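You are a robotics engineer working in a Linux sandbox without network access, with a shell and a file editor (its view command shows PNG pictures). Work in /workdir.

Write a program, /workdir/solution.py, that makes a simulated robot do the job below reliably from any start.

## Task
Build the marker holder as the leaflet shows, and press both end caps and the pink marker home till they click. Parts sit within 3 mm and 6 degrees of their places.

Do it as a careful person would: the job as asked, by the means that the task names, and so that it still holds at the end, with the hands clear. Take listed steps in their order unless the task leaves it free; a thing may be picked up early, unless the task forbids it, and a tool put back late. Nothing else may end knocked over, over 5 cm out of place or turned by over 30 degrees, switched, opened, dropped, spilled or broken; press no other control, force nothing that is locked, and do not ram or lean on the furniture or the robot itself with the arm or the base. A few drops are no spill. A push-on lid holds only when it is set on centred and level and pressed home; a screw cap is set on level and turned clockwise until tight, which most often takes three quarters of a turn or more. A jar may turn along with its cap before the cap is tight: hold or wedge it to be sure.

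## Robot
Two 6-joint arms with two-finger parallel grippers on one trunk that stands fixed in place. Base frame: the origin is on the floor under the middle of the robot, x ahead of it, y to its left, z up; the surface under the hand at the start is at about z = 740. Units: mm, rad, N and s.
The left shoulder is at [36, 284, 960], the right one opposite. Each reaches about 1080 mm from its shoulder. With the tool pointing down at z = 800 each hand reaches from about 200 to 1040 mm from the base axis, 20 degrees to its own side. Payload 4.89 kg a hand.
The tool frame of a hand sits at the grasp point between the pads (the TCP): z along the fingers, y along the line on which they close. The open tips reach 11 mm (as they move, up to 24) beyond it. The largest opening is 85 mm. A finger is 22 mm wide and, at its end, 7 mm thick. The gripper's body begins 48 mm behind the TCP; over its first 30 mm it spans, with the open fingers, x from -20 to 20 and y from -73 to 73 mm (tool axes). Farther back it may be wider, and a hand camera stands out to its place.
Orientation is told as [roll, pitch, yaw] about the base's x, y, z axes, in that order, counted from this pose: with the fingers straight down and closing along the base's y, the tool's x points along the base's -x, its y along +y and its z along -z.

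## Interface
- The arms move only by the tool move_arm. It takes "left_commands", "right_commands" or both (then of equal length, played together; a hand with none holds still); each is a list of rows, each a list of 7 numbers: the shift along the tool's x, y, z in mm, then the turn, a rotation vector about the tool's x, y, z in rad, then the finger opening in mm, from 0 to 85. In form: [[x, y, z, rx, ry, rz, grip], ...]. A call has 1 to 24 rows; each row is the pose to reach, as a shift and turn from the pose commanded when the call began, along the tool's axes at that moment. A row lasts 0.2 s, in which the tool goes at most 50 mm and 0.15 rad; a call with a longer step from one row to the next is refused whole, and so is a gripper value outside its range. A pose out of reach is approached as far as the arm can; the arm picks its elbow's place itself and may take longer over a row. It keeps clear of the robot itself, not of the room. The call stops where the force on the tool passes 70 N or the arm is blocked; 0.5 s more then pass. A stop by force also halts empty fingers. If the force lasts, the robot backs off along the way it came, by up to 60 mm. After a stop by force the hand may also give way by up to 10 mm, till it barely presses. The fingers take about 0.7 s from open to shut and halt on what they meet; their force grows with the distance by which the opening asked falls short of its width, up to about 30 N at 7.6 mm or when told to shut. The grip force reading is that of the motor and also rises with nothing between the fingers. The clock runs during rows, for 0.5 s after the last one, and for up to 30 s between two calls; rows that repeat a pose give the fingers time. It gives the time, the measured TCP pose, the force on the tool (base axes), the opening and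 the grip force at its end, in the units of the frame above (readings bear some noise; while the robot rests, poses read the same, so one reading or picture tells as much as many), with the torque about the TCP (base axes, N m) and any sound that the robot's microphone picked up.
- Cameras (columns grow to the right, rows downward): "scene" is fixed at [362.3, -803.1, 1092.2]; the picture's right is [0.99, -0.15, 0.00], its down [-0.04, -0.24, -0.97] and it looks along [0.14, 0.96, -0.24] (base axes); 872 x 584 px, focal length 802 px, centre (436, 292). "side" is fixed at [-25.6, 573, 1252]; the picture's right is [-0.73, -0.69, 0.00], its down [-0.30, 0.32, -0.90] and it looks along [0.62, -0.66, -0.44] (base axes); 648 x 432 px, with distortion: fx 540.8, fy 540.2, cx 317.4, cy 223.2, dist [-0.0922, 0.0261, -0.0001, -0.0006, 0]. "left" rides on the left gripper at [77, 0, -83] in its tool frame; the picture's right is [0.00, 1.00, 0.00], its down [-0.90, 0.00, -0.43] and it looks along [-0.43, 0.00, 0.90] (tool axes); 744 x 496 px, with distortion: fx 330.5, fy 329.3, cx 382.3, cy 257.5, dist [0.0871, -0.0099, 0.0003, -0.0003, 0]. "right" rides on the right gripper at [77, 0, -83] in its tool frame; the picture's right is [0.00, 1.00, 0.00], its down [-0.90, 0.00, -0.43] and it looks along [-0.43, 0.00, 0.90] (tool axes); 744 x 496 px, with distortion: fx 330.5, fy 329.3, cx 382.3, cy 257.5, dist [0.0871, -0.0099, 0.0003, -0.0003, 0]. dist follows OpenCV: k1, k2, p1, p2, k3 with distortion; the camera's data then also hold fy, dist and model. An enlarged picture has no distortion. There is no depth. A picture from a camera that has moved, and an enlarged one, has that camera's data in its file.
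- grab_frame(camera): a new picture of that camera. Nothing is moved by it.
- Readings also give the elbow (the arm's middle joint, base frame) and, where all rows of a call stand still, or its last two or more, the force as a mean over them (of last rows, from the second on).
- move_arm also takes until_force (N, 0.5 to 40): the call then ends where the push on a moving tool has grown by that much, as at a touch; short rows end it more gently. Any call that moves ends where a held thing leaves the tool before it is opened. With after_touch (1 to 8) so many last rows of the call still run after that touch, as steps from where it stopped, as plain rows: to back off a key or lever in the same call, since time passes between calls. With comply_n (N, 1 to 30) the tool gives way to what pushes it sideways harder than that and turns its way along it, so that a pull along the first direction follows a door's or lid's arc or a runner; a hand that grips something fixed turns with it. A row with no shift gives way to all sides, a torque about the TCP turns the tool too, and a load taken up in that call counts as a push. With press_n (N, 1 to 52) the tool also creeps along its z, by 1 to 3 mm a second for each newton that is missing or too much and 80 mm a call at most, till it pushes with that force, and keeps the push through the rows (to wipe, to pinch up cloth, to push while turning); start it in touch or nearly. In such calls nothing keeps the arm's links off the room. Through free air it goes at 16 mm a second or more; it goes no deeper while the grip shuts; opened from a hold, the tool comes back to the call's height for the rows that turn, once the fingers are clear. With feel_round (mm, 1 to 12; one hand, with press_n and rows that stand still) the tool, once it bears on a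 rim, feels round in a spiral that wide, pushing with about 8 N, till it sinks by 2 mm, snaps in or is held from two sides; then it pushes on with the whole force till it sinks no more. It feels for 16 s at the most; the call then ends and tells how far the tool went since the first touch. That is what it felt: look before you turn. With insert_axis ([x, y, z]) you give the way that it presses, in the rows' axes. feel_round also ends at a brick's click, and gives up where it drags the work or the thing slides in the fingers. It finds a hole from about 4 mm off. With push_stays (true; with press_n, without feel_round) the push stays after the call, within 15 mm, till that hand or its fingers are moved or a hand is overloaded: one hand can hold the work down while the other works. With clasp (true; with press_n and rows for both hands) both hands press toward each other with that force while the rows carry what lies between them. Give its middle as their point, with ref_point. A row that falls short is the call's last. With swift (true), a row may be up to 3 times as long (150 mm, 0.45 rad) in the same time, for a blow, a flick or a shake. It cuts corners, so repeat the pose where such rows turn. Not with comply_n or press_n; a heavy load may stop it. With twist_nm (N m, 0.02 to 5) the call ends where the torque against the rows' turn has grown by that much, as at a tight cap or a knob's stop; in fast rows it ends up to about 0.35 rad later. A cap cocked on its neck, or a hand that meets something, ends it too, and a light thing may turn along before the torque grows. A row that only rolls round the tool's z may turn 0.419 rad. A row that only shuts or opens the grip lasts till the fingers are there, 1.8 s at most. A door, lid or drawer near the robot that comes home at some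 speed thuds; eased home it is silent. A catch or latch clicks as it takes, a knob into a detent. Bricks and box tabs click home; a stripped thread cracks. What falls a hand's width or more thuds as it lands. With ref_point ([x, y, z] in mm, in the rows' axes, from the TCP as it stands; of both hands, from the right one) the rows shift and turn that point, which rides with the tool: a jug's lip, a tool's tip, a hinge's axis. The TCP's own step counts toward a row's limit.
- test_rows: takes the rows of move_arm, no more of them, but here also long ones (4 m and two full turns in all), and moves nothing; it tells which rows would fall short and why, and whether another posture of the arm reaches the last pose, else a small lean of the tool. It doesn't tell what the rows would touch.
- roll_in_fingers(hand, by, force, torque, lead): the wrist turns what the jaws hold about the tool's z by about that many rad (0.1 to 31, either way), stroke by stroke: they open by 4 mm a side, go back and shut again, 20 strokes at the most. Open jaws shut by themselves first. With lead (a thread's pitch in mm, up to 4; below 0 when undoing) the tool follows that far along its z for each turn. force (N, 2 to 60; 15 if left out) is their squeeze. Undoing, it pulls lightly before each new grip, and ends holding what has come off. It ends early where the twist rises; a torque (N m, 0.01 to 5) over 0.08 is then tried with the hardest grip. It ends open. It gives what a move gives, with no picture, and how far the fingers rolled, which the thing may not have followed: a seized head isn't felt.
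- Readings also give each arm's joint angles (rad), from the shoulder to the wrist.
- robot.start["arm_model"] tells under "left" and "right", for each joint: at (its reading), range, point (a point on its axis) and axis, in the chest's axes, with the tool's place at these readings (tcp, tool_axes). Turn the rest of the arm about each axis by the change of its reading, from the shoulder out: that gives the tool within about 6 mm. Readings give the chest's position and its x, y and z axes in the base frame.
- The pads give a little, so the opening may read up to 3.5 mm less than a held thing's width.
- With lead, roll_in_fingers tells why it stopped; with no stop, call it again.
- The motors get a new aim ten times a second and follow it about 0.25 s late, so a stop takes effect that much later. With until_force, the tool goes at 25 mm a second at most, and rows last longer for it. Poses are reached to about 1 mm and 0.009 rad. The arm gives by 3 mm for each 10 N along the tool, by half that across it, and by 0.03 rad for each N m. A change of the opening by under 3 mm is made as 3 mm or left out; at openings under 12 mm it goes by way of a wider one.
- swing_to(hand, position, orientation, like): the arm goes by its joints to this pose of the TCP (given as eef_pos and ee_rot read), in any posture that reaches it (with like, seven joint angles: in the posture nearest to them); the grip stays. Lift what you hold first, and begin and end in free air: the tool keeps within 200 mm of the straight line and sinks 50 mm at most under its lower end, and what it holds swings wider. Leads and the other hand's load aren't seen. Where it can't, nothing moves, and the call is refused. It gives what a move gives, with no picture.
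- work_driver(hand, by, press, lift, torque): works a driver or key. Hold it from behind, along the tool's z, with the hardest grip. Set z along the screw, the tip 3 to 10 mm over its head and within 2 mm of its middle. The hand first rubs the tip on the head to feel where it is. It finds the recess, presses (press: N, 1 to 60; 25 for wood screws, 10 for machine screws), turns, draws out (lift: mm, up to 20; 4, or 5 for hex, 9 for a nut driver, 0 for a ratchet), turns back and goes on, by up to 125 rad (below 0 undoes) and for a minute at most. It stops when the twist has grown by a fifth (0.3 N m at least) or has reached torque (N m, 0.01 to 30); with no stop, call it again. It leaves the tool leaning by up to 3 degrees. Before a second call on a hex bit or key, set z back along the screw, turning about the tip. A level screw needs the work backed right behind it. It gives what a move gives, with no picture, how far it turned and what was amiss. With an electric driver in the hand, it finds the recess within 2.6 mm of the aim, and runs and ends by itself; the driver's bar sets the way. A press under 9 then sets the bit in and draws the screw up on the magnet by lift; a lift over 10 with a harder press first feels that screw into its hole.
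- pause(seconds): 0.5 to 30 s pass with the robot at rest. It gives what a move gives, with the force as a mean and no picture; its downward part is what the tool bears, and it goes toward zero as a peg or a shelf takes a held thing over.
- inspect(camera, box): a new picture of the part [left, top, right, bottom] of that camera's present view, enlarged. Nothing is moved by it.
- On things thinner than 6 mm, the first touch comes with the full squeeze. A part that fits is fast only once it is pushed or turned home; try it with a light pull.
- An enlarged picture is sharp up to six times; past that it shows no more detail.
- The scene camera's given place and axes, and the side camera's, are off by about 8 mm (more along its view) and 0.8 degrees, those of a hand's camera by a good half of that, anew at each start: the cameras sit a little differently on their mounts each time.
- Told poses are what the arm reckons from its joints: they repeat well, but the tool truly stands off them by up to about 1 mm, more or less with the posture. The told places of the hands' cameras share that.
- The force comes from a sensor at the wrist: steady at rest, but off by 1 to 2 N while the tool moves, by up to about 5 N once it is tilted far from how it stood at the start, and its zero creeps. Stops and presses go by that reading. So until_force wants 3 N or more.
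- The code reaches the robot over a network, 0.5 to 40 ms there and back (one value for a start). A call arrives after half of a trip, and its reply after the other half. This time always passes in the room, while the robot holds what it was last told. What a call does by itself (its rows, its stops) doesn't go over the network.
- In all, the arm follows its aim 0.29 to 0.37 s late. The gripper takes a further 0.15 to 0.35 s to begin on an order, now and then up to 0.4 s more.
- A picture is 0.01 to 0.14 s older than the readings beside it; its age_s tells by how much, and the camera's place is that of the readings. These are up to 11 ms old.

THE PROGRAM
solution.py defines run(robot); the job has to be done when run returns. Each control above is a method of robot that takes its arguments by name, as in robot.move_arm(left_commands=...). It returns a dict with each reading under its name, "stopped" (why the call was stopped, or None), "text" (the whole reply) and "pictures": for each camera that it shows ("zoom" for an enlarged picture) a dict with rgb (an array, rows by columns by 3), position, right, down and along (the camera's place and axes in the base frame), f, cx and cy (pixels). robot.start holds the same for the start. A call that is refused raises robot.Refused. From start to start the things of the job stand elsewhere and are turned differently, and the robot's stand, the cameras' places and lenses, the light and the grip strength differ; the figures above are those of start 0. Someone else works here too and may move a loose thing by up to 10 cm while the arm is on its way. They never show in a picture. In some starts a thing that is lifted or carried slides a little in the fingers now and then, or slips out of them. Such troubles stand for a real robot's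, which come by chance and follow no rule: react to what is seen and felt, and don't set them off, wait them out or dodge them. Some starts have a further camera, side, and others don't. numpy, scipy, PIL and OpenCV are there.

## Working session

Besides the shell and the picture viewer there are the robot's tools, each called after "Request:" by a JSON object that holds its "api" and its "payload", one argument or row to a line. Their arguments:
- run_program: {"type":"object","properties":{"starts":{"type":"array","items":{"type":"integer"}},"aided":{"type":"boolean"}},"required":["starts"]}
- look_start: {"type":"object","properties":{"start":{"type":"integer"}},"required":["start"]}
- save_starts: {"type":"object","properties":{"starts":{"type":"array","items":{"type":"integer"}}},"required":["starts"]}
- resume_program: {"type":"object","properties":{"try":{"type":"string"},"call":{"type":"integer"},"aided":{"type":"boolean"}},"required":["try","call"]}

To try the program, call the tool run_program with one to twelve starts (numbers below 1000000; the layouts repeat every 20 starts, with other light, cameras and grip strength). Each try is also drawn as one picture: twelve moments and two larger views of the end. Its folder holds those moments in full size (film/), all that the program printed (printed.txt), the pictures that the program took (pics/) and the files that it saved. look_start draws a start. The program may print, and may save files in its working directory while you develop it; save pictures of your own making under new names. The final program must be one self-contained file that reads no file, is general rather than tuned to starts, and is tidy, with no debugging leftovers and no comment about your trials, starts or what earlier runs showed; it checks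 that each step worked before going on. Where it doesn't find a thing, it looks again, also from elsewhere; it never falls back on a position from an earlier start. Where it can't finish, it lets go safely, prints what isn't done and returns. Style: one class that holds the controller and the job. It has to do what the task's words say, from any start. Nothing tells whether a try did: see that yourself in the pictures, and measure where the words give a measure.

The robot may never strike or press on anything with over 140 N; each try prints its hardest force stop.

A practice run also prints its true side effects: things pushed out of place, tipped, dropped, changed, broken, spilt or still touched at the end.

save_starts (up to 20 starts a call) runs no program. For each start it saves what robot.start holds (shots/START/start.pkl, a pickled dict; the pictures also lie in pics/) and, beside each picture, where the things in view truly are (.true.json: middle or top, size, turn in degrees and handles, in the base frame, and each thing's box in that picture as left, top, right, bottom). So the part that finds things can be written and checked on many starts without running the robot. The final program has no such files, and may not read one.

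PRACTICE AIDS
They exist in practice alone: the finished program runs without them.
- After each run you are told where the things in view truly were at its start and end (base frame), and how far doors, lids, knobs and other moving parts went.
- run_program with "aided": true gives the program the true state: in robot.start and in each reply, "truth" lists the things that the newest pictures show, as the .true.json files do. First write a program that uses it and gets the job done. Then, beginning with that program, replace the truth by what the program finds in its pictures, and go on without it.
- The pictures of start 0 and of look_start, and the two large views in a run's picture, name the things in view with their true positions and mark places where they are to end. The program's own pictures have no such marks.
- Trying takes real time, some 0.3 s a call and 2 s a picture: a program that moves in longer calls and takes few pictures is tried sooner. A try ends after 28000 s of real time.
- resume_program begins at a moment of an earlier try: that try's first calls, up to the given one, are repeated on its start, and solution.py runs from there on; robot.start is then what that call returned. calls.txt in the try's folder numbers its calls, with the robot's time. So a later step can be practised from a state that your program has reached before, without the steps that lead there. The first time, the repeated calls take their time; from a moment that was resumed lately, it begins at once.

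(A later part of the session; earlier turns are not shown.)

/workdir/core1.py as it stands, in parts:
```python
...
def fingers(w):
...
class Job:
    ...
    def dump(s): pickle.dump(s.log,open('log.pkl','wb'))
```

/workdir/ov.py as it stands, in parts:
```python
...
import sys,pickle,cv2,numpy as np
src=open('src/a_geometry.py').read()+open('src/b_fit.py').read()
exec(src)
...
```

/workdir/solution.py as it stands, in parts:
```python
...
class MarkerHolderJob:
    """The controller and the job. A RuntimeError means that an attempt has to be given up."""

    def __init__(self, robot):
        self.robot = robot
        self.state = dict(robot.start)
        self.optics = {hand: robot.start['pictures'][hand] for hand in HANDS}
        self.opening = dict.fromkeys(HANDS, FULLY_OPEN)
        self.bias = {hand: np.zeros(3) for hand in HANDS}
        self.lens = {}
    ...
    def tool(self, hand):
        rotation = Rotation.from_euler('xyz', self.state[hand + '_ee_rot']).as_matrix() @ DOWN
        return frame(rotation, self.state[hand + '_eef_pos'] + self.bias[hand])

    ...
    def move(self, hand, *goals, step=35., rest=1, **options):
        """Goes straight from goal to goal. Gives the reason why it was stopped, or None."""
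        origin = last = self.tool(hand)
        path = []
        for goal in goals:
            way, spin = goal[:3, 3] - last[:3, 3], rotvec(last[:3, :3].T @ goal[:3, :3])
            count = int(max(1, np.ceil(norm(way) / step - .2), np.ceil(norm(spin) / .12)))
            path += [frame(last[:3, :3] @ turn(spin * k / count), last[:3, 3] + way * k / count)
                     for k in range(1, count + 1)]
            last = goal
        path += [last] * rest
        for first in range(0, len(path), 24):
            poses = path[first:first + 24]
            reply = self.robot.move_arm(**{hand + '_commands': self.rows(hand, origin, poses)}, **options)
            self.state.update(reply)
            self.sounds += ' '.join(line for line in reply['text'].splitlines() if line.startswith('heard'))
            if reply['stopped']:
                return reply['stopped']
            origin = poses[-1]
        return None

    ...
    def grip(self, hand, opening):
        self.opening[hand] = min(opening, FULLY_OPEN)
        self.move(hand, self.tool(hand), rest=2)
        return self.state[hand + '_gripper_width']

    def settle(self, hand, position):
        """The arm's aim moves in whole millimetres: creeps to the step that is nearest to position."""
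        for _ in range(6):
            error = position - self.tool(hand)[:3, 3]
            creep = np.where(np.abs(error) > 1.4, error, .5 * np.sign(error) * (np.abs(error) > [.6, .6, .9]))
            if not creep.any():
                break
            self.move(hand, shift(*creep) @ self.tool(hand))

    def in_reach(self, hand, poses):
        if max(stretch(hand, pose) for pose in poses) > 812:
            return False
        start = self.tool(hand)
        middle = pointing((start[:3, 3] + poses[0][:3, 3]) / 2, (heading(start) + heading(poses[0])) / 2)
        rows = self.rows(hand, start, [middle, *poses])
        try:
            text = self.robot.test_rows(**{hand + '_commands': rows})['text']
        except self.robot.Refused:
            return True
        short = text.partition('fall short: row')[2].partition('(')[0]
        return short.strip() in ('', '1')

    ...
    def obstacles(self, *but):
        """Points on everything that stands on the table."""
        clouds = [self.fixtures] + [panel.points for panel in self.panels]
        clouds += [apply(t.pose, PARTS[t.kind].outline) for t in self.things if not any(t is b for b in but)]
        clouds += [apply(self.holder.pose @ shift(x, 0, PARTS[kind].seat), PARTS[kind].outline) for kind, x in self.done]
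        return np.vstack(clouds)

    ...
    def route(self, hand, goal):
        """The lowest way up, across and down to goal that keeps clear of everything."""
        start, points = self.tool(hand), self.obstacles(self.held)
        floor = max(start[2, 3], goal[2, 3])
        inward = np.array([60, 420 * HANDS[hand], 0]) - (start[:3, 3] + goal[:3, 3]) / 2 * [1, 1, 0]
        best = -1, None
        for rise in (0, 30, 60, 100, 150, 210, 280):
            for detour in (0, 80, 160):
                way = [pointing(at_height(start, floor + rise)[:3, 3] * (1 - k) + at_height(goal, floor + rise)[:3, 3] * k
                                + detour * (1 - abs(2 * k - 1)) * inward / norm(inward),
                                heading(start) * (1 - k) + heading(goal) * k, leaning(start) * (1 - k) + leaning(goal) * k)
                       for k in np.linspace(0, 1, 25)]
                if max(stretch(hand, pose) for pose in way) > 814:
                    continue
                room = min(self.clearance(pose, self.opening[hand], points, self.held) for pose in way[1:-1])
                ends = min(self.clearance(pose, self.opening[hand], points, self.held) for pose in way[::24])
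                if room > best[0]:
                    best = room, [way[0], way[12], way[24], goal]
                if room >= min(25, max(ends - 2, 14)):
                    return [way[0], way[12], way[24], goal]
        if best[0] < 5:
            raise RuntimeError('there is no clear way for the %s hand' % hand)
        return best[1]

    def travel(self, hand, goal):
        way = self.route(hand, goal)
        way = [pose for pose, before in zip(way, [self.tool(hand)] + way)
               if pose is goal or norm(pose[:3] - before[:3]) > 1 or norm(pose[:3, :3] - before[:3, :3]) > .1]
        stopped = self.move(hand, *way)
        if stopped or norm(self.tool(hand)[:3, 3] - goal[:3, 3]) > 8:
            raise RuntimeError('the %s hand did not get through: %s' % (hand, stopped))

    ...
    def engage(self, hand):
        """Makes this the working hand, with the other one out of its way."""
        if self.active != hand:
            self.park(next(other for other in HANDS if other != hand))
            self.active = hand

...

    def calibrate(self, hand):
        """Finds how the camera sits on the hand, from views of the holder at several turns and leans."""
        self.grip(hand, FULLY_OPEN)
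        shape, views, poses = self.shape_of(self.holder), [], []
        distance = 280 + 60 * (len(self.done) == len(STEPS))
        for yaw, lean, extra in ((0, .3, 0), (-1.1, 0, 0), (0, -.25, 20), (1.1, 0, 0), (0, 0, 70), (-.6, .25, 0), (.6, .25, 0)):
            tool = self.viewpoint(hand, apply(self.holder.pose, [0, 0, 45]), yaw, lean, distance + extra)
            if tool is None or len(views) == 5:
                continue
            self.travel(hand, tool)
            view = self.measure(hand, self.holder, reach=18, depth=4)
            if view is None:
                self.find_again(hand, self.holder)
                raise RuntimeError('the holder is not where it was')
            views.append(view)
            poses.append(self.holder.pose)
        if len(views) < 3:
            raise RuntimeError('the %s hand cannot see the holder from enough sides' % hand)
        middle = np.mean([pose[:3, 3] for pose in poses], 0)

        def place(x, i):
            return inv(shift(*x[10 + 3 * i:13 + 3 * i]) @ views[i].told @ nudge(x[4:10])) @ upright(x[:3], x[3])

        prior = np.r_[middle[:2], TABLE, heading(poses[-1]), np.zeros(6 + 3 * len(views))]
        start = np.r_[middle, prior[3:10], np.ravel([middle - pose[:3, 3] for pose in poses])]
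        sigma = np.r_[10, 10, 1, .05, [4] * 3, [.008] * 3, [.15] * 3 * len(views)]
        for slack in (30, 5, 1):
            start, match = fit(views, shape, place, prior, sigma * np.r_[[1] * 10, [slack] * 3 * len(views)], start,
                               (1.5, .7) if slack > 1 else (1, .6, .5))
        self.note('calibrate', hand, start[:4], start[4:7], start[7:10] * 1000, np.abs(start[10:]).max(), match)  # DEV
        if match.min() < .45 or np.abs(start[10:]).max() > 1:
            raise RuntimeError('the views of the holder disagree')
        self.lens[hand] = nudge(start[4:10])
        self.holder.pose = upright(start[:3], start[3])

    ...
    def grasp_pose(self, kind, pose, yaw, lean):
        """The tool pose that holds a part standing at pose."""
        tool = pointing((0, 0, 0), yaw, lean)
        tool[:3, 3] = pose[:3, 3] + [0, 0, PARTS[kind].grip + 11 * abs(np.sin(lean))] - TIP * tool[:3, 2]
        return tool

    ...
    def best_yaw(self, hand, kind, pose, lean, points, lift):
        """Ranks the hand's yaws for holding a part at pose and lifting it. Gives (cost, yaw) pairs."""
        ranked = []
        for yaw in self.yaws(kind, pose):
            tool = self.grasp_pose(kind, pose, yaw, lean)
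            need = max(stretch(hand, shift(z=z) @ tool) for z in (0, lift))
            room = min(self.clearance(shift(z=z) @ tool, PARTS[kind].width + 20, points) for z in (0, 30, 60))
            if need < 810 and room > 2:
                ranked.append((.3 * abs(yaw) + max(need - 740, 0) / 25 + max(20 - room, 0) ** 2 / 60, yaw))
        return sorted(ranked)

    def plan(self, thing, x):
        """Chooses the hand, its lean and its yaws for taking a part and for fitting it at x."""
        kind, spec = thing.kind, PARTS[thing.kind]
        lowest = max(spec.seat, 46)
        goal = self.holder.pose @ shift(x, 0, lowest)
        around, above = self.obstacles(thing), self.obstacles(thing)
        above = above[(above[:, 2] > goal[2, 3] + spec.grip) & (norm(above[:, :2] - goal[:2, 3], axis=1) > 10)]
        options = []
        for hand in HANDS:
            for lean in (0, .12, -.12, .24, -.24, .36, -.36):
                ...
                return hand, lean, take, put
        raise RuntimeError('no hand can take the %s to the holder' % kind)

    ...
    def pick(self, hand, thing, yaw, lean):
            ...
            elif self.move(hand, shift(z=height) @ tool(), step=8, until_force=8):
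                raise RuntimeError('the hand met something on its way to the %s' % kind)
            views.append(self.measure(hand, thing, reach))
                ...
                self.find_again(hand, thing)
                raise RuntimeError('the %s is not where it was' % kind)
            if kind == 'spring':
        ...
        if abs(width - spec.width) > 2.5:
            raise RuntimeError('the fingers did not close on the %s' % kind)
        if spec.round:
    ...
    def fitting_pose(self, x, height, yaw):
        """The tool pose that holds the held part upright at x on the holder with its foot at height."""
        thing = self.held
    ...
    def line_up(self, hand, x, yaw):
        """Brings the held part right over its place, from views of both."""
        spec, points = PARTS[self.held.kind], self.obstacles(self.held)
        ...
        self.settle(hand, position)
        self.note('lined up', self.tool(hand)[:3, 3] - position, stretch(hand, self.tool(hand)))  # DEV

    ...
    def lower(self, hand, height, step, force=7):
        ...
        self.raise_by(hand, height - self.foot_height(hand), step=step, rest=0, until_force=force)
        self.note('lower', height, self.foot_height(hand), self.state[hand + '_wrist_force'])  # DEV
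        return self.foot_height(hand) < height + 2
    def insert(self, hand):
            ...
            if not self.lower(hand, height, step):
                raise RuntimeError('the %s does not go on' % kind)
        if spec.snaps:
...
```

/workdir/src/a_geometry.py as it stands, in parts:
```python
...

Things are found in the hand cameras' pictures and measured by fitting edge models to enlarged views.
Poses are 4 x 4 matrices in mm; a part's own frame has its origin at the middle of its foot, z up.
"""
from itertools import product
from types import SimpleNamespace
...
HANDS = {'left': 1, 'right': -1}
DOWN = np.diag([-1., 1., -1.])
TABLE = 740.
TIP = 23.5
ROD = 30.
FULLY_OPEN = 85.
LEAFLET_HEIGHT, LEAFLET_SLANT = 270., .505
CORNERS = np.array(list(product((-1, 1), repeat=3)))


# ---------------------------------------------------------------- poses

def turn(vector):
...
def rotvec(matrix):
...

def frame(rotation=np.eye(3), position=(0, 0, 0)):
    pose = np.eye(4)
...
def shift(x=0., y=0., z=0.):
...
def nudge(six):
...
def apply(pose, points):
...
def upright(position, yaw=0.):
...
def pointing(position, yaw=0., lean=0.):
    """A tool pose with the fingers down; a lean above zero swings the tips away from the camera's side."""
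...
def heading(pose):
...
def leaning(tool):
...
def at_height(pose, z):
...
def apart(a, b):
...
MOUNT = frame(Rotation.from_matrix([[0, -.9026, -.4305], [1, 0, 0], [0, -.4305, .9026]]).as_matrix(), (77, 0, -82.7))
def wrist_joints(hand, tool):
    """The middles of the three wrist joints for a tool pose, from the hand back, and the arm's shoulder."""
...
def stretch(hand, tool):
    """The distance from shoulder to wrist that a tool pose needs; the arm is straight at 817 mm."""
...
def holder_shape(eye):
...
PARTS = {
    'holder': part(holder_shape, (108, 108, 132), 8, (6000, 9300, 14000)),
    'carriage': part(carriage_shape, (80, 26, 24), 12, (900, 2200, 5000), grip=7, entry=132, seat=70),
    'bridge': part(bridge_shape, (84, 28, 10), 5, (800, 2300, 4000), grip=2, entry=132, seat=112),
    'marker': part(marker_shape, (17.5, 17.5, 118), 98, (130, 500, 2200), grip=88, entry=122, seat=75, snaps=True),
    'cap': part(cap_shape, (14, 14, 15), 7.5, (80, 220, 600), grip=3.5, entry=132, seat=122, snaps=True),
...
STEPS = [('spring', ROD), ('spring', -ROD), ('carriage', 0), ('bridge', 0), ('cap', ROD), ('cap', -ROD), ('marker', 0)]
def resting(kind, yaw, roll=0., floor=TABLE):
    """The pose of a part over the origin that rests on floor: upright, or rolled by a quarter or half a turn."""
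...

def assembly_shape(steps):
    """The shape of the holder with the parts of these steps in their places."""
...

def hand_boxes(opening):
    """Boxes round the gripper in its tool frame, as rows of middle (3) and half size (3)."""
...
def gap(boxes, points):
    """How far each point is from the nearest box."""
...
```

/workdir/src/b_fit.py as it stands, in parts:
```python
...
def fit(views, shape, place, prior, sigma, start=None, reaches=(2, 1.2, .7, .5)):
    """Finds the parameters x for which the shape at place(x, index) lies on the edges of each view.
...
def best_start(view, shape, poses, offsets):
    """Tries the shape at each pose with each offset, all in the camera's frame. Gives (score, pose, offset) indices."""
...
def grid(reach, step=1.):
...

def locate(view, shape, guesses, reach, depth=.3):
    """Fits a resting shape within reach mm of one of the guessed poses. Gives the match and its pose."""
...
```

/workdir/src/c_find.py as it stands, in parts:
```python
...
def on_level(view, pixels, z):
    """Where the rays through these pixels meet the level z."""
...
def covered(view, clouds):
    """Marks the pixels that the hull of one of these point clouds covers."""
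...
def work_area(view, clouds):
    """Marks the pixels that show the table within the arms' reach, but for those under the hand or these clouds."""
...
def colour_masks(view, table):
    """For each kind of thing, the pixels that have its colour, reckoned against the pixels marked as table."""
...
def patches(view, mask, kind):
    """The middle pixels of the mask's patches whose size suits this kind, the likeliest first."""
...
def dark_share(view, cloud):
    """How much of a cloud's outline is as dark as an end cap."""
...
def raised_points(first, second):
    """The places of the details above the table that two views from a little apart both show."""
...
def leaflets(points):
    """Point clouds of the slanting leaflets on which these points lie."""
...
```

```bash
cd /workdir; python3 - <<'EOF'
s=open('src/b_fit.py').read()
s=s[:s.index("def locate(")]+'''def locate(views, shape, guesses, reach, depth=.3):
    """Fits a resting shape within reach mm of one of the guessed poses. Gives the poorest match and the pose."""
    cameras, offsets = [inv(view.camera) for view in views], grid(reach, max(1., reach / 14))
    ranked = best_start(views[0], shape, [cameras[0] @ guess for guess in guesses], offsets @ cameras[0][:3, :2].T)
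    results = [(0., guesses[0])]
    for _, which, where in ranked[:3]:
        def pose(x):
            return frame(turn([0, 0, x[3]]) @ guesses[which][:3, :3], guesses[which][:3, 3] + x[:3])

        x, match = fit(views, shape, lambda x, i: cameras[i] @ pose(x), [*offsets[where], 0, 0],
                       [3, 3, depth, .1 if len(guesses) > 1 else 1e-5], reaches=(3, 2, 1.2, .7, .5)[len(views) == 1:])
        results.append((match.min(), pose(x)))
    return max(results, key=lambda result: result[0])


'''
open('src/b_fit.py','w').write(s)
s=open('src/a_geometry.py').read()
old=s[s.index("def assembly_shape("):s.index("def hand_boxes(")]
s=s.replace(old,'''def assembly_shape(steps, last_only=False):
    """The shape of the holder with the parts of these steps in their places, or just the last part's edges on it."""
    def shape(eye):
        edges, solids = holder_shape(eye)
        for kind, x in steps:
            z = PARTS[kind].seat
            more, bodies = PARTS[kind].shape(eye - [x, 0, z])
            more[:, :3] += x, 0, z
            solids += [(s[0] + x, s[1], s[2] + z, s[3] + z, *s[4:]) for s in bodies]
            if last_only:
                edges = more
            elif kind != 'spring':
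                edges = np.vstack([edges, more[::2]])
        return edges, solids
    return shape


''')
open('src/a_geometry.py','w').write(s)
EOF
cat > src/d_job.py <<'EOF'
# ---------------------------------------------------------------- the job

class MarkerHolderJob:
    """The controller and the job. A RuntimeError means that an attempt has to be given up."""

    def __init__(self, robot):
        self.robot = robot
        self.state = dict(robot.start)
        self.optics = {hand: robot.start['pictures'][hand] for hand in HANDS}
        self.opening = dict.fromkeys(HANDS, FULLY_OPEN)
        self.bias = {hand: np.zeros(3) for hand in HANDS}
        self.lens = {}
        self.hand = None
        self.held = None
        self.sounds = ''
        self.things = []
        self.leaflets = []
        self.wood = np.zeros((0, 3))
        self.lost = []
        self.dropped = set()
        self.done = []

    # ---- moving

    def tool(self):
        rotation = Rotation.from_euler('xyz', self.state[self.hand + '_ee_rot']).as_matrix() @ DOWN
        return frame(rotation, self.state[self.hand + '_eef_pos'] + self.bias[self.hand])

    def width(self):
        return self.state[self.hand + '_gripper_width']

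    def push(self):
        return self.state[self.hand + '_wrist_force'][2]

    def commands(self, origin, poses):
        steps = [inv(origin) @ pose for pose in poses]
        rows = [[*s[:3, 3], *rotvec(s[:3, :3]), self.opening[self.hand]] for s in steps]
        return {self.hand + '_commands': np.array(rows).tolist()}

    def move(self, *goals, step=35., rest=1, **options):
        """Goes straight from goal to goal. Gives the reason why it was stopped, or None."""
        origin = last = self.tool()
        path = []
        for goal in goals:
            way, spin = goal[:3, 3] - last[:3, 3], rotvec(last[:3, :3].T @ goal[:3, :3])
            count = int(max(1, np.ceil(norm(way) / step - .2), np.ceil(norm(spin) / .12)))
            path += [frame(last[:3, :3] @ turn(spin * k / count), last[:3, 3] + way * k / count)
                     for k in range(1, count + 1)]
            last = goal
        path += [last] * rest
        for first in range(0, len(path), 24):
            poses = path[first:first + 24]
            reply = self.robot.move_arm(**self.commands(origin, poses), **options)
            self.state.update(reply)
            self.sounds += ' '.join(line for line in reply['text'].splitlines() if line.startswith('heard'))
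            if reply['stopped']:
                self.note('  stopped', reply['stopped'][:90], self.tool()[:3, 3])  # DEV
                if self.held is not None and 'left the tool' in reply['stopped']:
                    raise RuntimeError('the %s has slipped out of the fingers' % self.held.kind)
                return reply['stopped']
            origin = poses[-1]
        return None

    def raise_by(self, height, **options):
        return self.move(shift(z=height) @ self.tool(), **options)

    def grip(self, opening):
        self.opening[self.hand] = min(opening, FULLY_OPEN)
        self.move(self.tool(), rest=2)

    def settle(self, position):
        """The arm's aim moves in whole millimetres: creeps to the step that is nearest to position."""
        for _ in range(6):
            error = position - self.tool()[:3, 3]
            creep = np.where(np.abs(error) > 1.4, error, .5 * np.sign(error) * (np.abs(error) > [.6, .6, .9]))
            if not creep.any():
                break
            self.move(shift(*creep) @ self.tool())

    def in_reach(self, *poses):
        if max(stretch(self.hand, pose) for pose in poses) > 812:
            return False
        start = self.tool()
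        middle = pointing((start[:3, 3] + poses[0][:3, 3]) / 2, (heading(start) + heading(poses[0])) / 2)
        try:
            text = self.robot.test_rows(**self.commands(start, [middle, *poses]))['text']
        except self.robot.Refused:
            return True
        return text.partition('fall short: row')[2].partition('(')[0].strip() in ('', '1')

    # ---- keeping clear

    @property
    def holder(self):
        for thing in self.things:
            if thing.kind == 'holder':
                return thing
        raise RuntimeError('the holder has not been found')

    def cloud(self, thing):
        """Points on a thing; the holder's include the parts on it."""
        pose = self.tool() @ thing.grasp if thing is self.held else thing.pose
        pieces = [(thing.kind, pose)]
        if thing.kind == 'holder':
            pieces += [(kind, pose @ shift(x, 0, PARTS[kind].seat)) for kind, x in self.done]
        return np.vstack([apply(place, PARTS[kind].outline) for kind, place in pieces])

    def obstacles(self, but=None):
        """Points on everything that stands on the table."""
        standing = [thing for thing in self.things if thing is not but and thing is not self.held]
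        return np.vstack([self.wood] + self.leaflets + [self.cloud(thing) for thing in standing])

    def clearance(self, hand, tool, points, opening=None):
        """The room between the points and the wrist, the hand and what it holds."""
        boxes = hand_boxes(self.opening[hand] if opening is None else opening)
        if opening is None and self.held is not None:
            outline = apply(self.held.grasp, PARTS[self.held.kind].outline)
            boxes = np.vstack([boxes, np.r_[(outline.max(0) + outline.min(0)) / 2, np.ptp(outline, axis=0) / 2]])
        local = apply(inv(tool), points)
        local = local[(np.abs(local - [20, 0, -60]) < [150, 140, 230]).all(1)]
        wrist = norm(points[:, None] - wrist_joints(hand, tool)[0], axis=2) - 65
        return min(gap(boxes, local).min(initial=50.), wrist.min(initial=50.))

    def lifted(self, tool, level):
        """The tool pose raised to level, or as near to it as the arm reaches."""
        for z in np.arange(level, tool[2, 3], -10):
            if stretch(self.hand, at_height(tool, z)) < 800:
                return at_height(tool, z)
        return tool

    def routes(self, goal):
        """Ways up, across and down to goal that keep clear of everything, the lowest first."""
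        start, points, tight = self.tool(), self.obstacles(), []
        level = max(start[2, 3], goal[2, 3])
        if apart(start, goal) > 150:
            level = max(level, TABLE + 170 + (0 if self.held is None else PARTS[self.held.kind].grip))
        inward = np.array([60, 420 * HANDS[self.hand], 0]) - (start[:3, 3] + goal[:3, 3]) / 2 * [1, 1, 0]
        for rise, detour in product((0, 30, 60, 100, 150, 210, 280), (0, 80, 160, -80)):
            a, b = self.lifted(start, level + rise), self.lifted(goal, level + rise)
            way = [pointing(a[:3, 3] * (1 - k) + b[:3, 3] * k + detour * (1 - abs(2 * k - 1)) * inward / norm(inward),
                            heading(a) * (1 - k) + heading(b) * k, leaning(a) * (1 - k) + leaning(b) * k)
                   for k in np.linspace(0, 1, 25)]
            rooms = [self.clearance(self.hand, pose, points) for pose in way]
            if min(rooms) >= min(25, max(min(rooms[0], rooms[-1]) - 2, 14)):
                yield way[::6] + [goal]
            elif min(rooms) > 5:
                tight.append((min(rooms), way[::6] + [goal]))
        yield from (way for _, way in sorted(tight, key=lambda option: -option[0]))

    def travel(self, goal, **options):
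        way = next((way for way in islice(self.routes(goal), 12) if self.in_reach(*way)), None)
        if way is None:
            raise RuntimeError('there is no clear way for the %s hand' % self.hand)
        way = [pose for pose, before in zip(way, [self.tool()] + way)
               if pose is goal or norm(pose[:3, 3] - before[:3, 3]) > 1 or norm(pose[:3, :3] - before[:3, :3]) > .05]
        stopped = self.move(*way, **options)
        if stopped or norm(self.tool()[:3, 3] - goal[:3, 3]) > 8:
            raise RuntimeError('the %s hand did not get through: %s' % (self.hand, stopped))

    def park(self):
        rest = pointing((380, 520 * HANDS[self.hand], TABLE + 340))
        if norm(self.tool()[:3, 3] - rest[:3, 3]) > 20:
            self.travel(rest)

    def engage(self, hand):
        """Makes this the working hand, with the other one out of its way."""
        if self.hand != hand:
            self.hand = next(other for other in HANDS if other != hand)
            self.park()
            self.hand = hand

    # ---- looking

    def look(self, box=None):
        """A view of this part of the working hand's picture, or of all of it."""
        box = box or (0, 0, *self.optics[self.hand]['rgb'].shape[1::-1])
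        reply = self.robot.inspect(camera=self.hand, box=[int(value) for value in box])
        self.last_truth = reply.get('truth')  # DEV
        picture = reply['pictures']['zoom']
        axes = Rotation.from_matrix(np.transpose([picture[name] for name in ('right', 'down', 'along')])).as_matrix()
        told, lens = frame(axes, picture['position']), self.lens.get(self.hand, np.eye(4))
        tool = told @ inv(MOUNT)
        self.bias[self.hand] = tool[:3, 3] - self.state[self.hand + '_eef_pos']
        return SimpleNamespace(rgb=picture['rgb'], f=picture['f'], centre=np.array([picture['cx'], picture['cy']]) - .5,
                               tone=cv2.GaussianBlur(np.log(picture['rgb'].astype(np.float32) + 25), (0, 0), .9),
                               told=told, camera=told @ lens, tool=tool, mount=MOUNT @ lens,
                               boxes=hand_boxes(self.width())[4:])

    def look_at(self, cloud, margin):
        """An enlarged view that takes in these points with a margin in mm."""
        optics = self.optics[self.hand]
        points = apply(inv(self.tool() @ MOUNT @ self.lens.get(self.hand, np.eye(4))), cloud)
        slopes = np.clip(points[:, :2] / np.maximum(points[:, 2:], 20), -1.5, 1.5)
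        square = (slopes ** 2).sum(1)[:, None]
        pixels = slopes * (1 + optics['dist'][0] * square + optics['dist'][1] * square ** 2) * optics['f']
        size = np.array(optics['rgb'].shape[1::-1])
        share = (np.ptp(pixels, axis=0) + 2 * margin * optics['f'] / np.median(points[:, 2])) / size
        half = size / 2 * np.clip(share.max(), .17, 1)
        middle = np.clip((pixels.min(0) + pixels.max(0)) / 2 + [optics['cx'], optics['cy']], half, size - half)
        return self.look((*(middle - half), *(middle + half)))

    def viewpoint(self, target, distance, turns, aim=(0, -.25)):
        """A free tool pose, of one of these (yaw, lean), from which the camera sees target in about this direction."""
        points = self.obstacles()
        aims = sorted(product((0, .25, -.25, .5, -.5), (-.25, -.1, -.4, .05)),
                      key=lambda ray: np.hypot(abs(ray[0]) - aim[0], ray[1] - aim[1]))
        for yaw, lean in turns:
            turned = pointing((0, 0, 0), yaw, lean)
            tools = (shift(*target - apply(turned @ MOUNT, distance * np.r_[ray, 1] / norm(np.r_[ray, 1]))) @ turned
                     for ray in aims)
            free = (tool for tool in tools
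                    if stretch(self.hand, tool) < 800 and self.clearance(self.hand, tool, points) > 25)
            for tool in islice(free, 5):
                if self.in_reach(tool):
                    return tool
        return None

    def go_and_see(self, target, distance, yaw, lean=0., aim=(0, -.25)):
        turns = [(yaw, lean), (yaw / 2, lean), (0, .25), (0, -.25), (-.6 * HANDS[self.hand], .5), (0, .5)]
        for farther in (0, 70, 140):
            tool = self.viewpoint(target, distance + farther, turns, aim)
            if tool is not None:
                return self.travel(tool)
        raise RuntimeError('the %s hand finds no place to look from' % self.hand)

    def shape_of(self, kind):
        return assembly_shape(self.done) if kind == 'holder' else PARTS[kind].shape

    def forget(self, thing):
        self.things = [other for other in self.things if other is not thing]
        self.lost.append(thing)

    def measure(self, thing, reach, earlier=(), depth=.3):
        """Brings a resting thing's pose up to date from a new view, which it gives, and from earlier ones."""
        view = self.look_at(self.cloud(thing), reach + 4)
        turns = (0.,) if PARTS[thing.kind].round else (-.04, 0., .04)
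        guesses = [frame(turn([0, 0, angle]) @ thing.pose[:3, :3], thing.pose[:3, 3]) for angle in turns]
        match, pose = locate([view, *earlier], self.shape_of(thing.kind), guesses, reach, depth)
        self.note('measure', thing.kind, pose[:3, 3], pose[:3, 3] - thing.pose[:3, 3], match, view=view, pose=pose)  # DEV
        if match < MATCH:
            self.forget(thing)
            raise RuntimeError('the %s is not where it was' % thing.kind)
        thing.pose = pose
        return view

    def calibrate(self):
        """Finds how the camera sits on the hand, from views of the holder at several turns and leans."""
        self.grip(FULLY_OPEN)
        holder, views, poses = self.holder, [], []
        for yaw, lean, distance in ((0, .3, 280), (-1.1, 0, 280), (0, -.25, 300), (1.1, 0, 280), (0, 0, 350),
                                    (-.6, .25, 280), (.6, .25, 280), (-.5, .5, 300), (.5, .5, 300)):
            tool = self.viewpoint(apply(holder.pose, [0, 0, 45]), distance, [(yaw, lean)]) if len(views) < 5 else None
            if tool is not None:
                self.travel(tool)
                views.append(self.measure(holder, 22, depth=4))
                poses.append(holder.pose)
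        if len(views) < 3:
            raise RuntimeError('the %s hand cannot see the holder from enough sides' % self.hand)
        middle = np.mean([pose[:3, 3] for pose in poses], 0)

        def place(x, i):
            return inv(shift(*x[10 + 3 * i:13 + 3 * i]) @ views[i].told @ nudge(x[4:10])) @ upright(x[:3], x[3])

        prior = np.r_[middle[:2], TABLE, heading(poses[-1]), np.zeros(6 + 3 * len(views))]
        x = np.r_[middle, prior[3:10], np.ravel([middle - pose[:3, 3] for pose in poses])]
        for slack, reaches in ((4.5, (1.5, .7)), (.75, (1.5, .7)), (.15, (1, .6, .5))):
            sigma = np.r_[10, 10, 1, .05, [4] * 3, [.008] * 3, [slack] * 3 * len(views)]
            x, match = fit(views, self.shape_of('holder'), place, prior, sigma, x, reaches)
        self.note('calibrate', self.hand, x[:4], x[4:7], x[7:10] * 1000, np.abs(x[10:]).max(), match)  # DEV
        if match.min() < MATCH or np.abs(x[10:]).max() > 1:
            raise RuntimeError('the views of the holder disagree')
        self.lens[self.hand] = nudge(x[4:10])
        holder.pose = upright(x[:3], x[3])

    def check_held(self):
        """Measures how the held part sits in the fingers. Gives the view."""
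        thing, spec = self.held, PARTS[self.held.kind]
        if self.width() < spec.width - 4:
            raise RuntimeError('the %s is no longer in the fingers' % thing.kind)
        view = self.look_at(self.cloud(thing), 10)
        to_camera, pivot, slides = inv(view.mount), shift(z=TIP - 6), np.arange(-6, 10, .5)
        ranked = best_start(view, spec.shape, [to_camera @ thing.grasp], slides[:, None] * to_camera[:3, 2])

        def grasp(x):
            return pivot @ nudge(x) @ inv(pivot) @ thing.grasp

        sigma = [.01, .3, 2, .001, .001, .001] if spec.height < 40 and spec.round else [.5, .3, 2, .003, .01, .005]
        fits = [fit([view], spec.shape, lambda x, _: to_camera @ grasp(x), [0, 0, slide, 0, 0, 0], sigma,
                    reaches=(1.2, .7, .5)) for slide in [0] + [slides[where] for _, _, where in ranked]]
        x, match = max(fits, key=lambda result: result[1][0] - .01 * abs(result[0][2]))
        thing.grasp = grasp(x)
        self.note('in hand', thing.kind, x[:3], x[3:] * 1000, match, self.width(), self.true_grasp(view, thing), view=view, pose=view.tool @ thing.grasp)  # DEV
        return view

    # ---- searching

    def missing(self):
        wanted = ['holder'] + [kind for kind, _ in STEPS[len(self.done):]]
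        return [kind for kind in PARTS if wanted.count(kind) > sum(thing.kind == kind for thing in self.things)]

    def lookouts(self):
        """Poses, higher than any leaflet, from which the working hand's camera sees the table between them."""
        shoulder = np.array([60, 420 * HANDS[self.hand], TABLE + 320])
        for x, y, lean in ((330, 170, -.1), (330, -170, -.1), (530, -170, 0), (530, 170, 0), (730, 170, .2), (730, -170, .2)):
            spot = np.array([x, y * HANDS[self.hand], TABLE + 320])
            tools = (pointing(spot + share * (shoulder - spot), 0, lean) for share in np.arange(0, 1, .03))
            yield next(tool for tool in tools if stretch(self.hand, tool) < 785)

    def attitudes(self, kind, view, pixel):
        """For each way in which a part may rest with its colour patch at this pixel: its poses at all turns."""
        spec = PARTS[kind]
        spot = on_level(view, pixel, TABLE + spec.patch)
        on_wood = kind != 'holder' and (norm(self.wood[:, :2] - spot[:2], axis=1) < 16).sum() > 1
        rolls = (0., np.pi / 2, np.pi) if kind in self.dropped else (0.,)
        for floor, roll in product((TABLE + BOARD, TABLE)[not on_wood:], rolls):
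            if roll == np.pi / 2:
                yaws = np.arange(0, 2 * np.pi, 5 / max(spec.length, spec.height))
            else:
                yaws = [0.] if spec.round else np.arange(-np.pi / 2, np.pi / 2, 5 / spec.length)
            poses = [resting(kind, yaw, roll, floor) for yaw in yaws]
            middles = [apply(pose, [0, 0, spec.patch]) for pose in poses]
            yield [shift(*on_level(view, pixel, middle[2]) - middle) @ pose for pose, middle in zip(poses, middles)]

    def recognise(self, kind, view, pixel, earlier=()):
        """Takes a closer look at a patch of a view. Gives the view and the pose of the part there, or None."""
        attitudes, reach = list(self.attitudes(kind, view, pixel)), 12 if kind == 'holder' else 7
        cloud = np.vstack([apply(pose, PARTS[kind].outline[::3]) for poses in attitudes for pose in poses[::4]])
        close, depth = self.look_at(cloud, reach + 4), .3 if self.hand in self.lens else 4
        results = [locate([close, *earlier], self.shape_of(kind), poses, reach, depth) for poses in attitudes]
        match, pose = max(results, key=lambda result: result[0])
        dark = dark_share(close, apply(pose, PARTS[kind].outline))
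        self.note('recognise', kind, pose[:3, 3], pose[2, 2], np.array([r[0] for r in results]), 'dark', dark, self.true_place(kind, pose), view=close, pose=pose)  # DEV
        if match < MATCH or (kind == 'cap' and dark < .75) or (kind == 'spring' and dark > .75):
            return close, None
        return close, pose

    def scan(self, view):
        """Looks for the missing things in a wide view. The parts are only sought once the camera is calibrated."""
        area = work_area(view, self.leaflets)
        if area.sum() < 5000:
            return
        masks = colour_masks(view, area)
        self.note('scan', self.missing(), view.tool[:3, 3], view=view)  # DEV
        if self.hand in self.lens:
            pixels = np.argwhere(cv2.erode((masks['wood'] & area).astype(np.uint8), np.ones((5, 5), np.uint8)))[::9, ::-1]
            points = on_level(view, pixels, TABLE + 2 * BOARD)
            points = points[norm(points[:, :2] - view.camera[:2, 3], axis=1) < 330]
            points[:, :2] = 8 * np.round(points[:, :2] / 8)
            self.wood = np.unique(np.vstack([self.wood, points]).round(), axis=0)
        for kind in self.missing():
            if kind != 'holder' and ('holder' in self.missing() or self.hand not in self.lens):
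                return
            known = cv2.dilate(covered(view, map(self.cloud, self.things)).astype(np.uint8), np.ones((7, 7), np.uint8))
            for pixel in patches(view, masks[kind] & area & (known == 0), kind)[:6]:
                pose = self.recognise(kind, view, pixel)[1] if kind in self.missing() else None
                if pose is not None and all(apart(pose, thing.pose) > 10 for thing in self.things):
                    self.things.append(SimpleNamespace(kind=kind, pose=pose))

    def survey(self):
        """Maps the leaflets from pairs of views, and looks out for the holder."""
        self.engage('left')
        points = np.zeros((0, 3))
        for tool in self.lookouts():
            if not self.in_reach(tool):
                continue
            self.travel(tool)
            first = self.look()
            self.move(shift(y=20) @ tool)
            second = self.look()
            points = np.vstack([points, raised_points(first, second)])
            self.leaflets = leaflets(points)
            self.note('stereo', len(points), [cloud[[0, 29], :2].round().tolist() for cloud in self.leaflets], view=first)  # DEV
            self.scan(second)

    def search(self, kind):
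        """Looks for this kind of thing: where one was lost, then all over the table, then with the other hand."""
        last_seen = [thing.pose for thing in self.lost if thing.kind == kind][-1:]
        for hand in [self.hand] + [other for other in HANDS if other != self.hand and self.held is None]:
            self.engage(hand)
            if self.held is None and self.opening[hand] < FULLY_OPEN:
                self.grip(FULLY_OPEN)
            if kind != 'holder' and hand not in self.lens:
                self.calibrate()
            near = [self.viewpoint(at_height(pose, TABLE)[:3, 3], 400, [(0, 0), (0, .25)]) for pose in last_seen]
            for tool in near + sorted(self.lookouts(), key=lambda tool: sum(apart(tool, pose) for pose in last_seen)):
                if tool is not None and self.in_reach(tool):
                    self.travel(tool)
                    self.scan(self.look())
                    if kind not in self.missing():
                        return
        self.dropped.add(kind)
        raise RuntimeError('a %s cannot be found' % kind)

    # ---- planning

    def grasp_pose(self, kind, pose, yaw, lean):
        """The tool pose that holds a part standing at pose."""
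        tool = pointing((0, 0, 0), yaw, lean)
        tool[:3, 3] = pose[:3, 3] + [0, 0, PARTS[kind].grip + 11 * abs(np.sin(lean))] - TIP * tool[:3, 2]
        return tool

    def yaws(self, kind, pose):
        options = np.radians(np.arange(-105, 106, 15)) if PARTS[kind].round else heading(pose) + np.pi * np.arange(-1, 2)
        return [yaw for yaw in options if abs(yaw) < 2]

    def ranked_yaws(self, hand, kind, pose, lean, points, lift):
        """Ranks the hand's yaws for holding a part at pose and lifting it. Gives (cost, yaw) pairs."""
        ranked, points = [], points[norm(points[:, :2] - pose[:2, 3], axis=1) < 420]
        for yaw in self.yaws(kind, pose):
            tool = self.grasp_pose(kind, pose, yaw, lean)
            need = max(stretch(hand, shift(z=z) @ tool) for z in (0, lift))
            if need < 810:
                room = min(self.clearance(hand, shift(z=z) @ tool, points, PARTS[kind].width + 20) for z in (0, 30, 60))
                ranked += [(.3 * abs(yaw) + max(need - 740, 0) / 25 + max(20 - room, 0) ** 2 / 60, yaw)] * int(room > 2)
        return sorted(ranked)

    def fitting_yaws(self, hand, kind, x, lean):
        lowest = max(PARTS[kind].seat, RELEASE)
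        goal, points = self.holder.pose @ shift(x, 0, lowest), self.obstacles()
        points = points[(points[:, 2] > goal[2, 3] + PARTS[kind].grip) & (norm(points[:, :2] - goal[:2, 3], axis=1) > 10)]
        return goal, self.ranked_yaws(hand, kind, goal, lean, points, HOVER - lowest)

    def plan(self, thing, x):
        """Engages the hand that best takes this part to x on the holder. Gives its yaw and lean for taking it."""
        kind, points, options = thing.kind, self.obstacles(thing), {hand: [] for hand in HANDS}
        for hand, lean in product(HANDS, (0, .12, -.12, .24, -.24, .36, -.36, .48)):
            extra = 8 * abs(lean) + .5 * (hand != self.hand) + .7 * (hand not in self.lens)
            extra += max(-HANDS[hand] * thing.pose[1, 3] - .5 * thing.pose[0, 3], 0) / 40
            if len(options[hand]) < 8 or min(options[hand])[0] > extra:
                goal, fits = self.fitting_yaws(hand, kind, x, lean)
                takes = self.ranked_yaws(hand, kind, thing.pose, lean, points, 110)
                options[hand] += [(a + b + extra, lean, take, put) for a, take in takes[::2] for b, put in fits[:1]]
        for hand in sorted(filter(options.get, HANDS), key=lambda hand: min(options[hand])):
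            self.engage(hand)
            for cost, lean, take, put in sorted(options[hand])[:12]:
                tools = self.grasp_pose(kind, thing.pose, take, lean), self.grasp_pose(kind, goal, put, lean)
                if all(self.in_reach(shift(z=80) @ tool, tool) for tool in tools):
                    self.note('plan', kind, hand, lean, take, put, cost)  # DEV
                    return take, lean
        raise RuntimeError('no hand can take the %s to the holder' % kind)

    # ---- handling the parts

    def pick(self, thing, yaw, lean):
        kind, spec = thing.kind, PARTS[thing.kind]

        def tool():
            nearest = min(self.yaws(kind, thing.pose), key=lambda option: abs(option - yaw))
            return self.grasp_pose(kind, thing.pose, nearest, lean)

        self.opening[self.hand] = spec.width + 20
        self.go_and_see(apply(thing.pose, [0, 0, spec.height / 2]), 270, yaw, lean, aim=(.5, -.4))
        views = [self.measure(thing, 10)]
        self.travel(shift(z=45) @ tool())
        views.append(self.measure(thing, 4, views))
        if self.move(tool(), step=8, until_force=8):
            raise RuntimeError('the hand met something on its way to the %s' % kind)
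        self.measure(thing, 3, views)
        self.settle(tool()[:3, 3])
        self.grip(0)
        if abs(self.width() - spec.width) > 2.5:
            raise RuntimeError('the fingers did not close on the %s' % kind)
        if spec.round:
            thing.pose = upright(thing.pose[:3, 3], heading(self.tool()))
        thing.grasp = inv(self.tool()) @ thing.pose
        thing.grasp[1, 3] = 0
        self.held = thing
        self.check_held()
        self.raise_by(40, step=10)

    def fitting_pose(self, x, height, yaw):
        """The tool pose that holds the held part upright at x on the holder with its foot at height."""
        grasp = self.held.grasp
        if not PARTS[self.held.kind].round:
            yaw = heading(self.holder.pose) + np.pi * np.round((yaw - heading(self.holder.pose)) / np.pi)
            yaw -= np.arctan(grasp[1, 0] / grasp[0, 0]) * -1
        tool = pointing((0, 0, 0), yaw, np.arctan2(-grasp[0, 2], -grasp[2, 2]))
        tool[:3, 3] = apply(self.holder.pose, [x, 0, height]) - tool[:3, :3] @ grasp[:3, 3]
        return tool

    def line_up(self, x):
        """Brings the held part right over its place, from views of both."""
        kind, points = self.held.kind, self.obstacles()
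        lean = leaning(self.fitting_pose(x, HOVER, 0))
        yaws = (yaw for _, yaw in self.fitting_yaws(self.hand, kind, x, lean)[1])
        yaw = next((yaw for yaw in yaws if self.in_reach(*(self.fitting_pose(x, z, yaw) for z in (HOVER, RELEASE)))), None)
        if yaw is None:
            raise RuntimeError('the %s hand cannot bring the %s to the holder' % (self.hand, kind))
        above = self.fitting_pose(x, HOVER, yaw)
        asides = (shift(*above[:2, :2] @ side) @ above for side in ((-45, 0), (-20, 45), (-20, -45), (0, 50), (0, -50)))
        self.travel(next((tool for tool in asides
                          if self.clearance(self.hand, tool, points) > 15 and self.in_reach(tool)), above))
        self.check_held()
        self.measure(self.holder, 8)
        self.move(self.fitting_pose(x, HOVER, yaw), self.fitting_pose(x, PARTS[kind].entry + 12, yaw), step=15)
        view = self.check_held()
        position = apply(self.holder.pose, [x, 0, PARTS[kind].entry + 3]) - view.tool[:3, :3] @ self.held.grasp[:3, 3]
        self.move(frame(self.tool()[:3, :3], position), step=4)
        self.settle(position)
        self.note('lined up', self.tool()[:3, 3] - position, stretch(self.hand, self.tool()))  # DEV

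    def foot_height(self):
        return (self.tool() @ self.held.grasp)[2, 3] - self.holder.pose[2, 3]

    def press(self):
        """Pushes down, step by step, until a click is heard, and eases off again."""
        self.sounds, rest = '', self.push()
        for _ in range(10):
            if 'snap' in self.sounds or self.push() - rest > 35:
                break
            self.raise_by(-3, step=1)
        self.note('press', self.sounds, self.push() - rest)  # DEV
        self.raise_by(max(self.push() - rest - 3, 0) * .3, step=2)

    def insert(self):
        """Lowers the held part to its seat, feeling along the fingers' pads where it is held up, and lets it go."""
        kind, spec, start = self.held.kind, PARTS[self.held.kind], self.tool()
        for offset, force in ((None, 7), (0, 10), (1.2, 7), (-1.2, 7), (2.4, 7), (-2.4, 7)):
            if offset is not None:
                self.raise_by(3, step=2)
                self.settle(at_height(start @ shift(offset), self.tool()[2, 3])[:3, 3])
            self.raise_by(max(spec.seat - 5, RELEASE) - self.foot_height(), step=1.5, rest=0, until_force=force)
            self.note('lower', offset, self.foot_height(), self.state[self.hand + '_wrist_force'])  # DEV
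            if self.foot_height() < max(spec.seat, RELEASE) + 5.5:
                break
        else:
            raise RuntimeError('the %s does not go on' % kind)
        if spec.snaps:
            self.press()
        self.things, self.held = [thing for thing in self.things if thing is not self.held], None
        self.grip(spec.width + 12)
        self.raise_by(max(TABLE + 185 - self.tool()[2, 3], 50), step=20)

    def sits(self, kind, x):
        """Looks whether the part is in its place on the holder."""
        spec = PARTS[kind]
        self.opening[self.hand] = FULLY_OPEN
        self.go_and_see(apply(self.holder.pose, [x, 0, spec.seat + spec.height / 2]), 250, heading(self.tool()), aim=(0, .05))
        self.measure(self.holder, 8)
        view = self.look_at(apply(self.holder.pose @ shift(x, 0, spec.seat), spec.outline), 10)
        pose = inv(view.camera) @ self.holder.pose
        offset, match = fit([view], assembly_shape(self.done + [(kind, x)], last_only=True), lambda x, _: pose @ shift(*x),
                            np.zeros(3), [.2, .2, 1], reaches=(1.5, .7, .5))
        self.note('sits', kind, offset, match, view=view, pose=self.holder.pose @ shift(*offset) @ shift(x, 0, spec.seat))  # DEV
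        return match[0] > MATCH and norm(offset) < 2.5

    def press_with_fingertips(self, kind, x):
        self.opening[self.hand] = 0
        top = apply(self.holder.pose, [x, 0, PARTS[kind].seat + PARTS[kind].height])
        tools = (pointing(top + [0, 0, TIP + 8], yaw) for yaw in (0, .8, -.8, 1.5, -1.5))
        tool = max(tools, key=lambda tool: stretch(self.hand, tool) < 805)
        self.travel(shift(z=25) @ tool)
        self.move(tool, step=10)
        self.raise_by(-12, step=1, rest=0, until_force=4)
        self.press()
        self.raise_by(40, step=20)

    def recover(self):
        """After a setback: notes a part that has gone from the fingers, and lifts the hand clear."""
        self.state.update(self.robot.pause(seconds=2))
        if self.held is not None and self.width() < PARTS[self.held.kind].width - 4:
            thing, self.held = self.held, None
            thing.pose = self.tool() @ thing.grasp
            self.dropped.add(thing.kind)
            self.forget(thing)
        if self.held is None and self.opening[self.hand] == 0:
            self.grip(self.width() + 16)
        grip = 0 if self.held is None else PARTS[self.held.kind].grip
        self.move(self.lifted(self.tool(), TABLE + HOVER + TIP + grip), step=10)

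    def fit_part(self, kind, x):
        if 'holder' in self.missing():
            self.search('holder')
        if self.hand not in self.lens:
            self.calibrate()
        if not (self.held is None and self.brought and self.sits(kind, x)):
            if self.held is None:
                self.brought = False
                for other in PARTS:
                    if other in self.missing() and (other == kind or not self.lost):
                        self.search(other)
                thing = min((thing for thing in self.things if thing.kind == kind),
                            key=lambda thing: apart(thing.pose, self.holder.pose))
                if thing.pose[2, 2] < .9: raise KeyError('fallen')  # DEV
                yaw, lean = self.plan(thing, x)
                if self.hand not in self.lens:
                    self.calibrate()
                self.pick(thing, yaw, lean)
            self.brought, self.sounds = True, ''
            self.line_up(x)
            self.insert()
            if not self.sits(kind, x):
                raise RuntimeError('the %s is not in its place' % kind)
        if PARTS[kind].snaps and 'snap' not in self.sounds:
            self.press_with_fingertips(kind, x)

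    def do_step(self, kind, x):
        self.brought = False
        for _ in range(8):
            try:
                self.fit_part(kind, x)
                self.done.append((kind, x))
                return True
            except (RuntimeError, self.robot.Refused) as trouble:
                print('Trying again:', trouble)
                self.note('FAIL', trouble, self.tool()[:3, 3])  # DEV
                self.recover()
                self.all_truth(kind)  # DEV
        return False

    def run(self):
        self.survey()
        for kind, x in STEPS:
            if not self.do_step(kind, x):
                break
        self.park()
        self.note('END', len(self.done))  # DEV
EOF
cat > src/y_dev.py <<'EOF'

    NAMES={'holder base':'holder','coil spring':'spring','blue carriage':'carriage','red bridge':'bridge','end cap':'cap','pink marker':'marker'}
    def note(self,*a,view=None,pose=None):
        import pickle,re
        np.set_printoptions(precision=2,suppress=True,linewidth=200)
        tag=''
        if view is not None:
            self.count=getattr(self,'count',0)+1; tag='#%d'%self.count
            d={k:v for k,v in vars(view).items() if k not in('tone','rgb')}; d['png']=cv2.imencode('.jpg',view.rgb,[1,97])[1]
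            with open('views.pkl','ab') as f: pickle.dump((self.count,a[:2],d,pose,list(self.done)),f)
        line=' '.join(str(round(float(x),2) if isinstance(x,(float,np.floating)) else x) for x in a)
        with open('log.txt','a') as f: print('%.0f'%self.state['time'],re.sub(' +',' ',line).replace('[ ','[').replace(' ]',']'),tag,file=f)
    def nearest_truth(self,kind,p):
        T=[t for t in self.last_truth or [] if self.NAMES.get(t['name'])==kind]
        return min(T,key=lambda t:norm(t['centre']-p)) if T else None
    def true_grasp(self,view,thing):
        t=self.nearest_truth(thing.kind,view.tool[:3,3])
        return '' if t is None else 'TRUE-mine %s tilt %s'%((apply(inv(view.tool),t['centre'])-apply(thing.grasp,[0,0,PARTS[thing.kind].height/2])).round(1),t['tilt'])
    def true_place(self,kind,pose):
        p=apply(pose,[0,0,PARTS[kind].height/2]); t=self.nearest_truth(kind,p)
        if self.last_truth is None: return ''
        return 'TRUE none' if t is None else 'TRUE-mine %s tilt %s'%((t['centre']-p).round(),t['tilt'])
    def all_truth(self,kind):
        if getattr(self,'last_truth',None) is None: return
        out={}
        for cam in ('scene','side','left','right'):
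            try: r=self.robot.grab_frame(camera=cam)
            except self.robot.Refused: continue
            for t in r['truth']:
                if self.NAMES.get(t['name']) in (kind,'holder'): out[t['name'],tuple(t['centre'])]=(t['yaw'],t['tilt'])
        self.note('   truth',out)


def run(robot):
    MarkerHolderJob(robot).run()
EOF
python3 - <<'EOF'
s=open('/workdir/src/a_geometry.py').read()
s=s.replace("from itertools import product","from itertools import islice, product")
s=s.replace("FULLY_OPEN = 85.\n","FULLY_OPEN = 85.\nBOARD = 9.\nHOVER = 158.\nRELEASE = 46.\nMATCH = .45\n")
open('/workdir/src/a_geometry.py','w').write(s)
s=open('/workdir/src/d_job.py').read()
s=s.replace("            yaw -= np.arctan(grasp[1, 0] / grasp[0, 0]) * -1\n","            yaw += np.arctan(grasp[0, 1] / grasp[1, 1])\n")
open('/workdir/src/d_job.py','w').write(s)
EOF
cat > mk.sh <<'EOF'
cd /workdir; cat src/a_geometry.py src/b_fit.py src/c_find.py src/d_job.py src/y_dev.py > solution.py; python3 -c "import solution"
EOF
sh mk.sh; python3 - <<'EOF'
import sys; sys.path.insert(0,'/workdir')
from solution import *
# sign check of the yaw correction: part turned by .05 in the hand
for flip in (0,np.pi):
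    tool=pointing((0,0,0),.3); g=inv(tool)@upright((0,0,0),.35+flip)
    yaw=1.0+np.arctan(g[0,1]/g[1,1]); print(heading(pointing((0,0,0),yaw)@g))
EOF
```

```text
1.1
-2.0415926535897935
```

```bash
cd /workdir; sed -i 's/yaw += np.arctan(grasp\[0, 1\]/yaw -= np.arctan(grasp[0, 1]/' src/d_job.py; sh mk.sh
```

```text
(no output)
```

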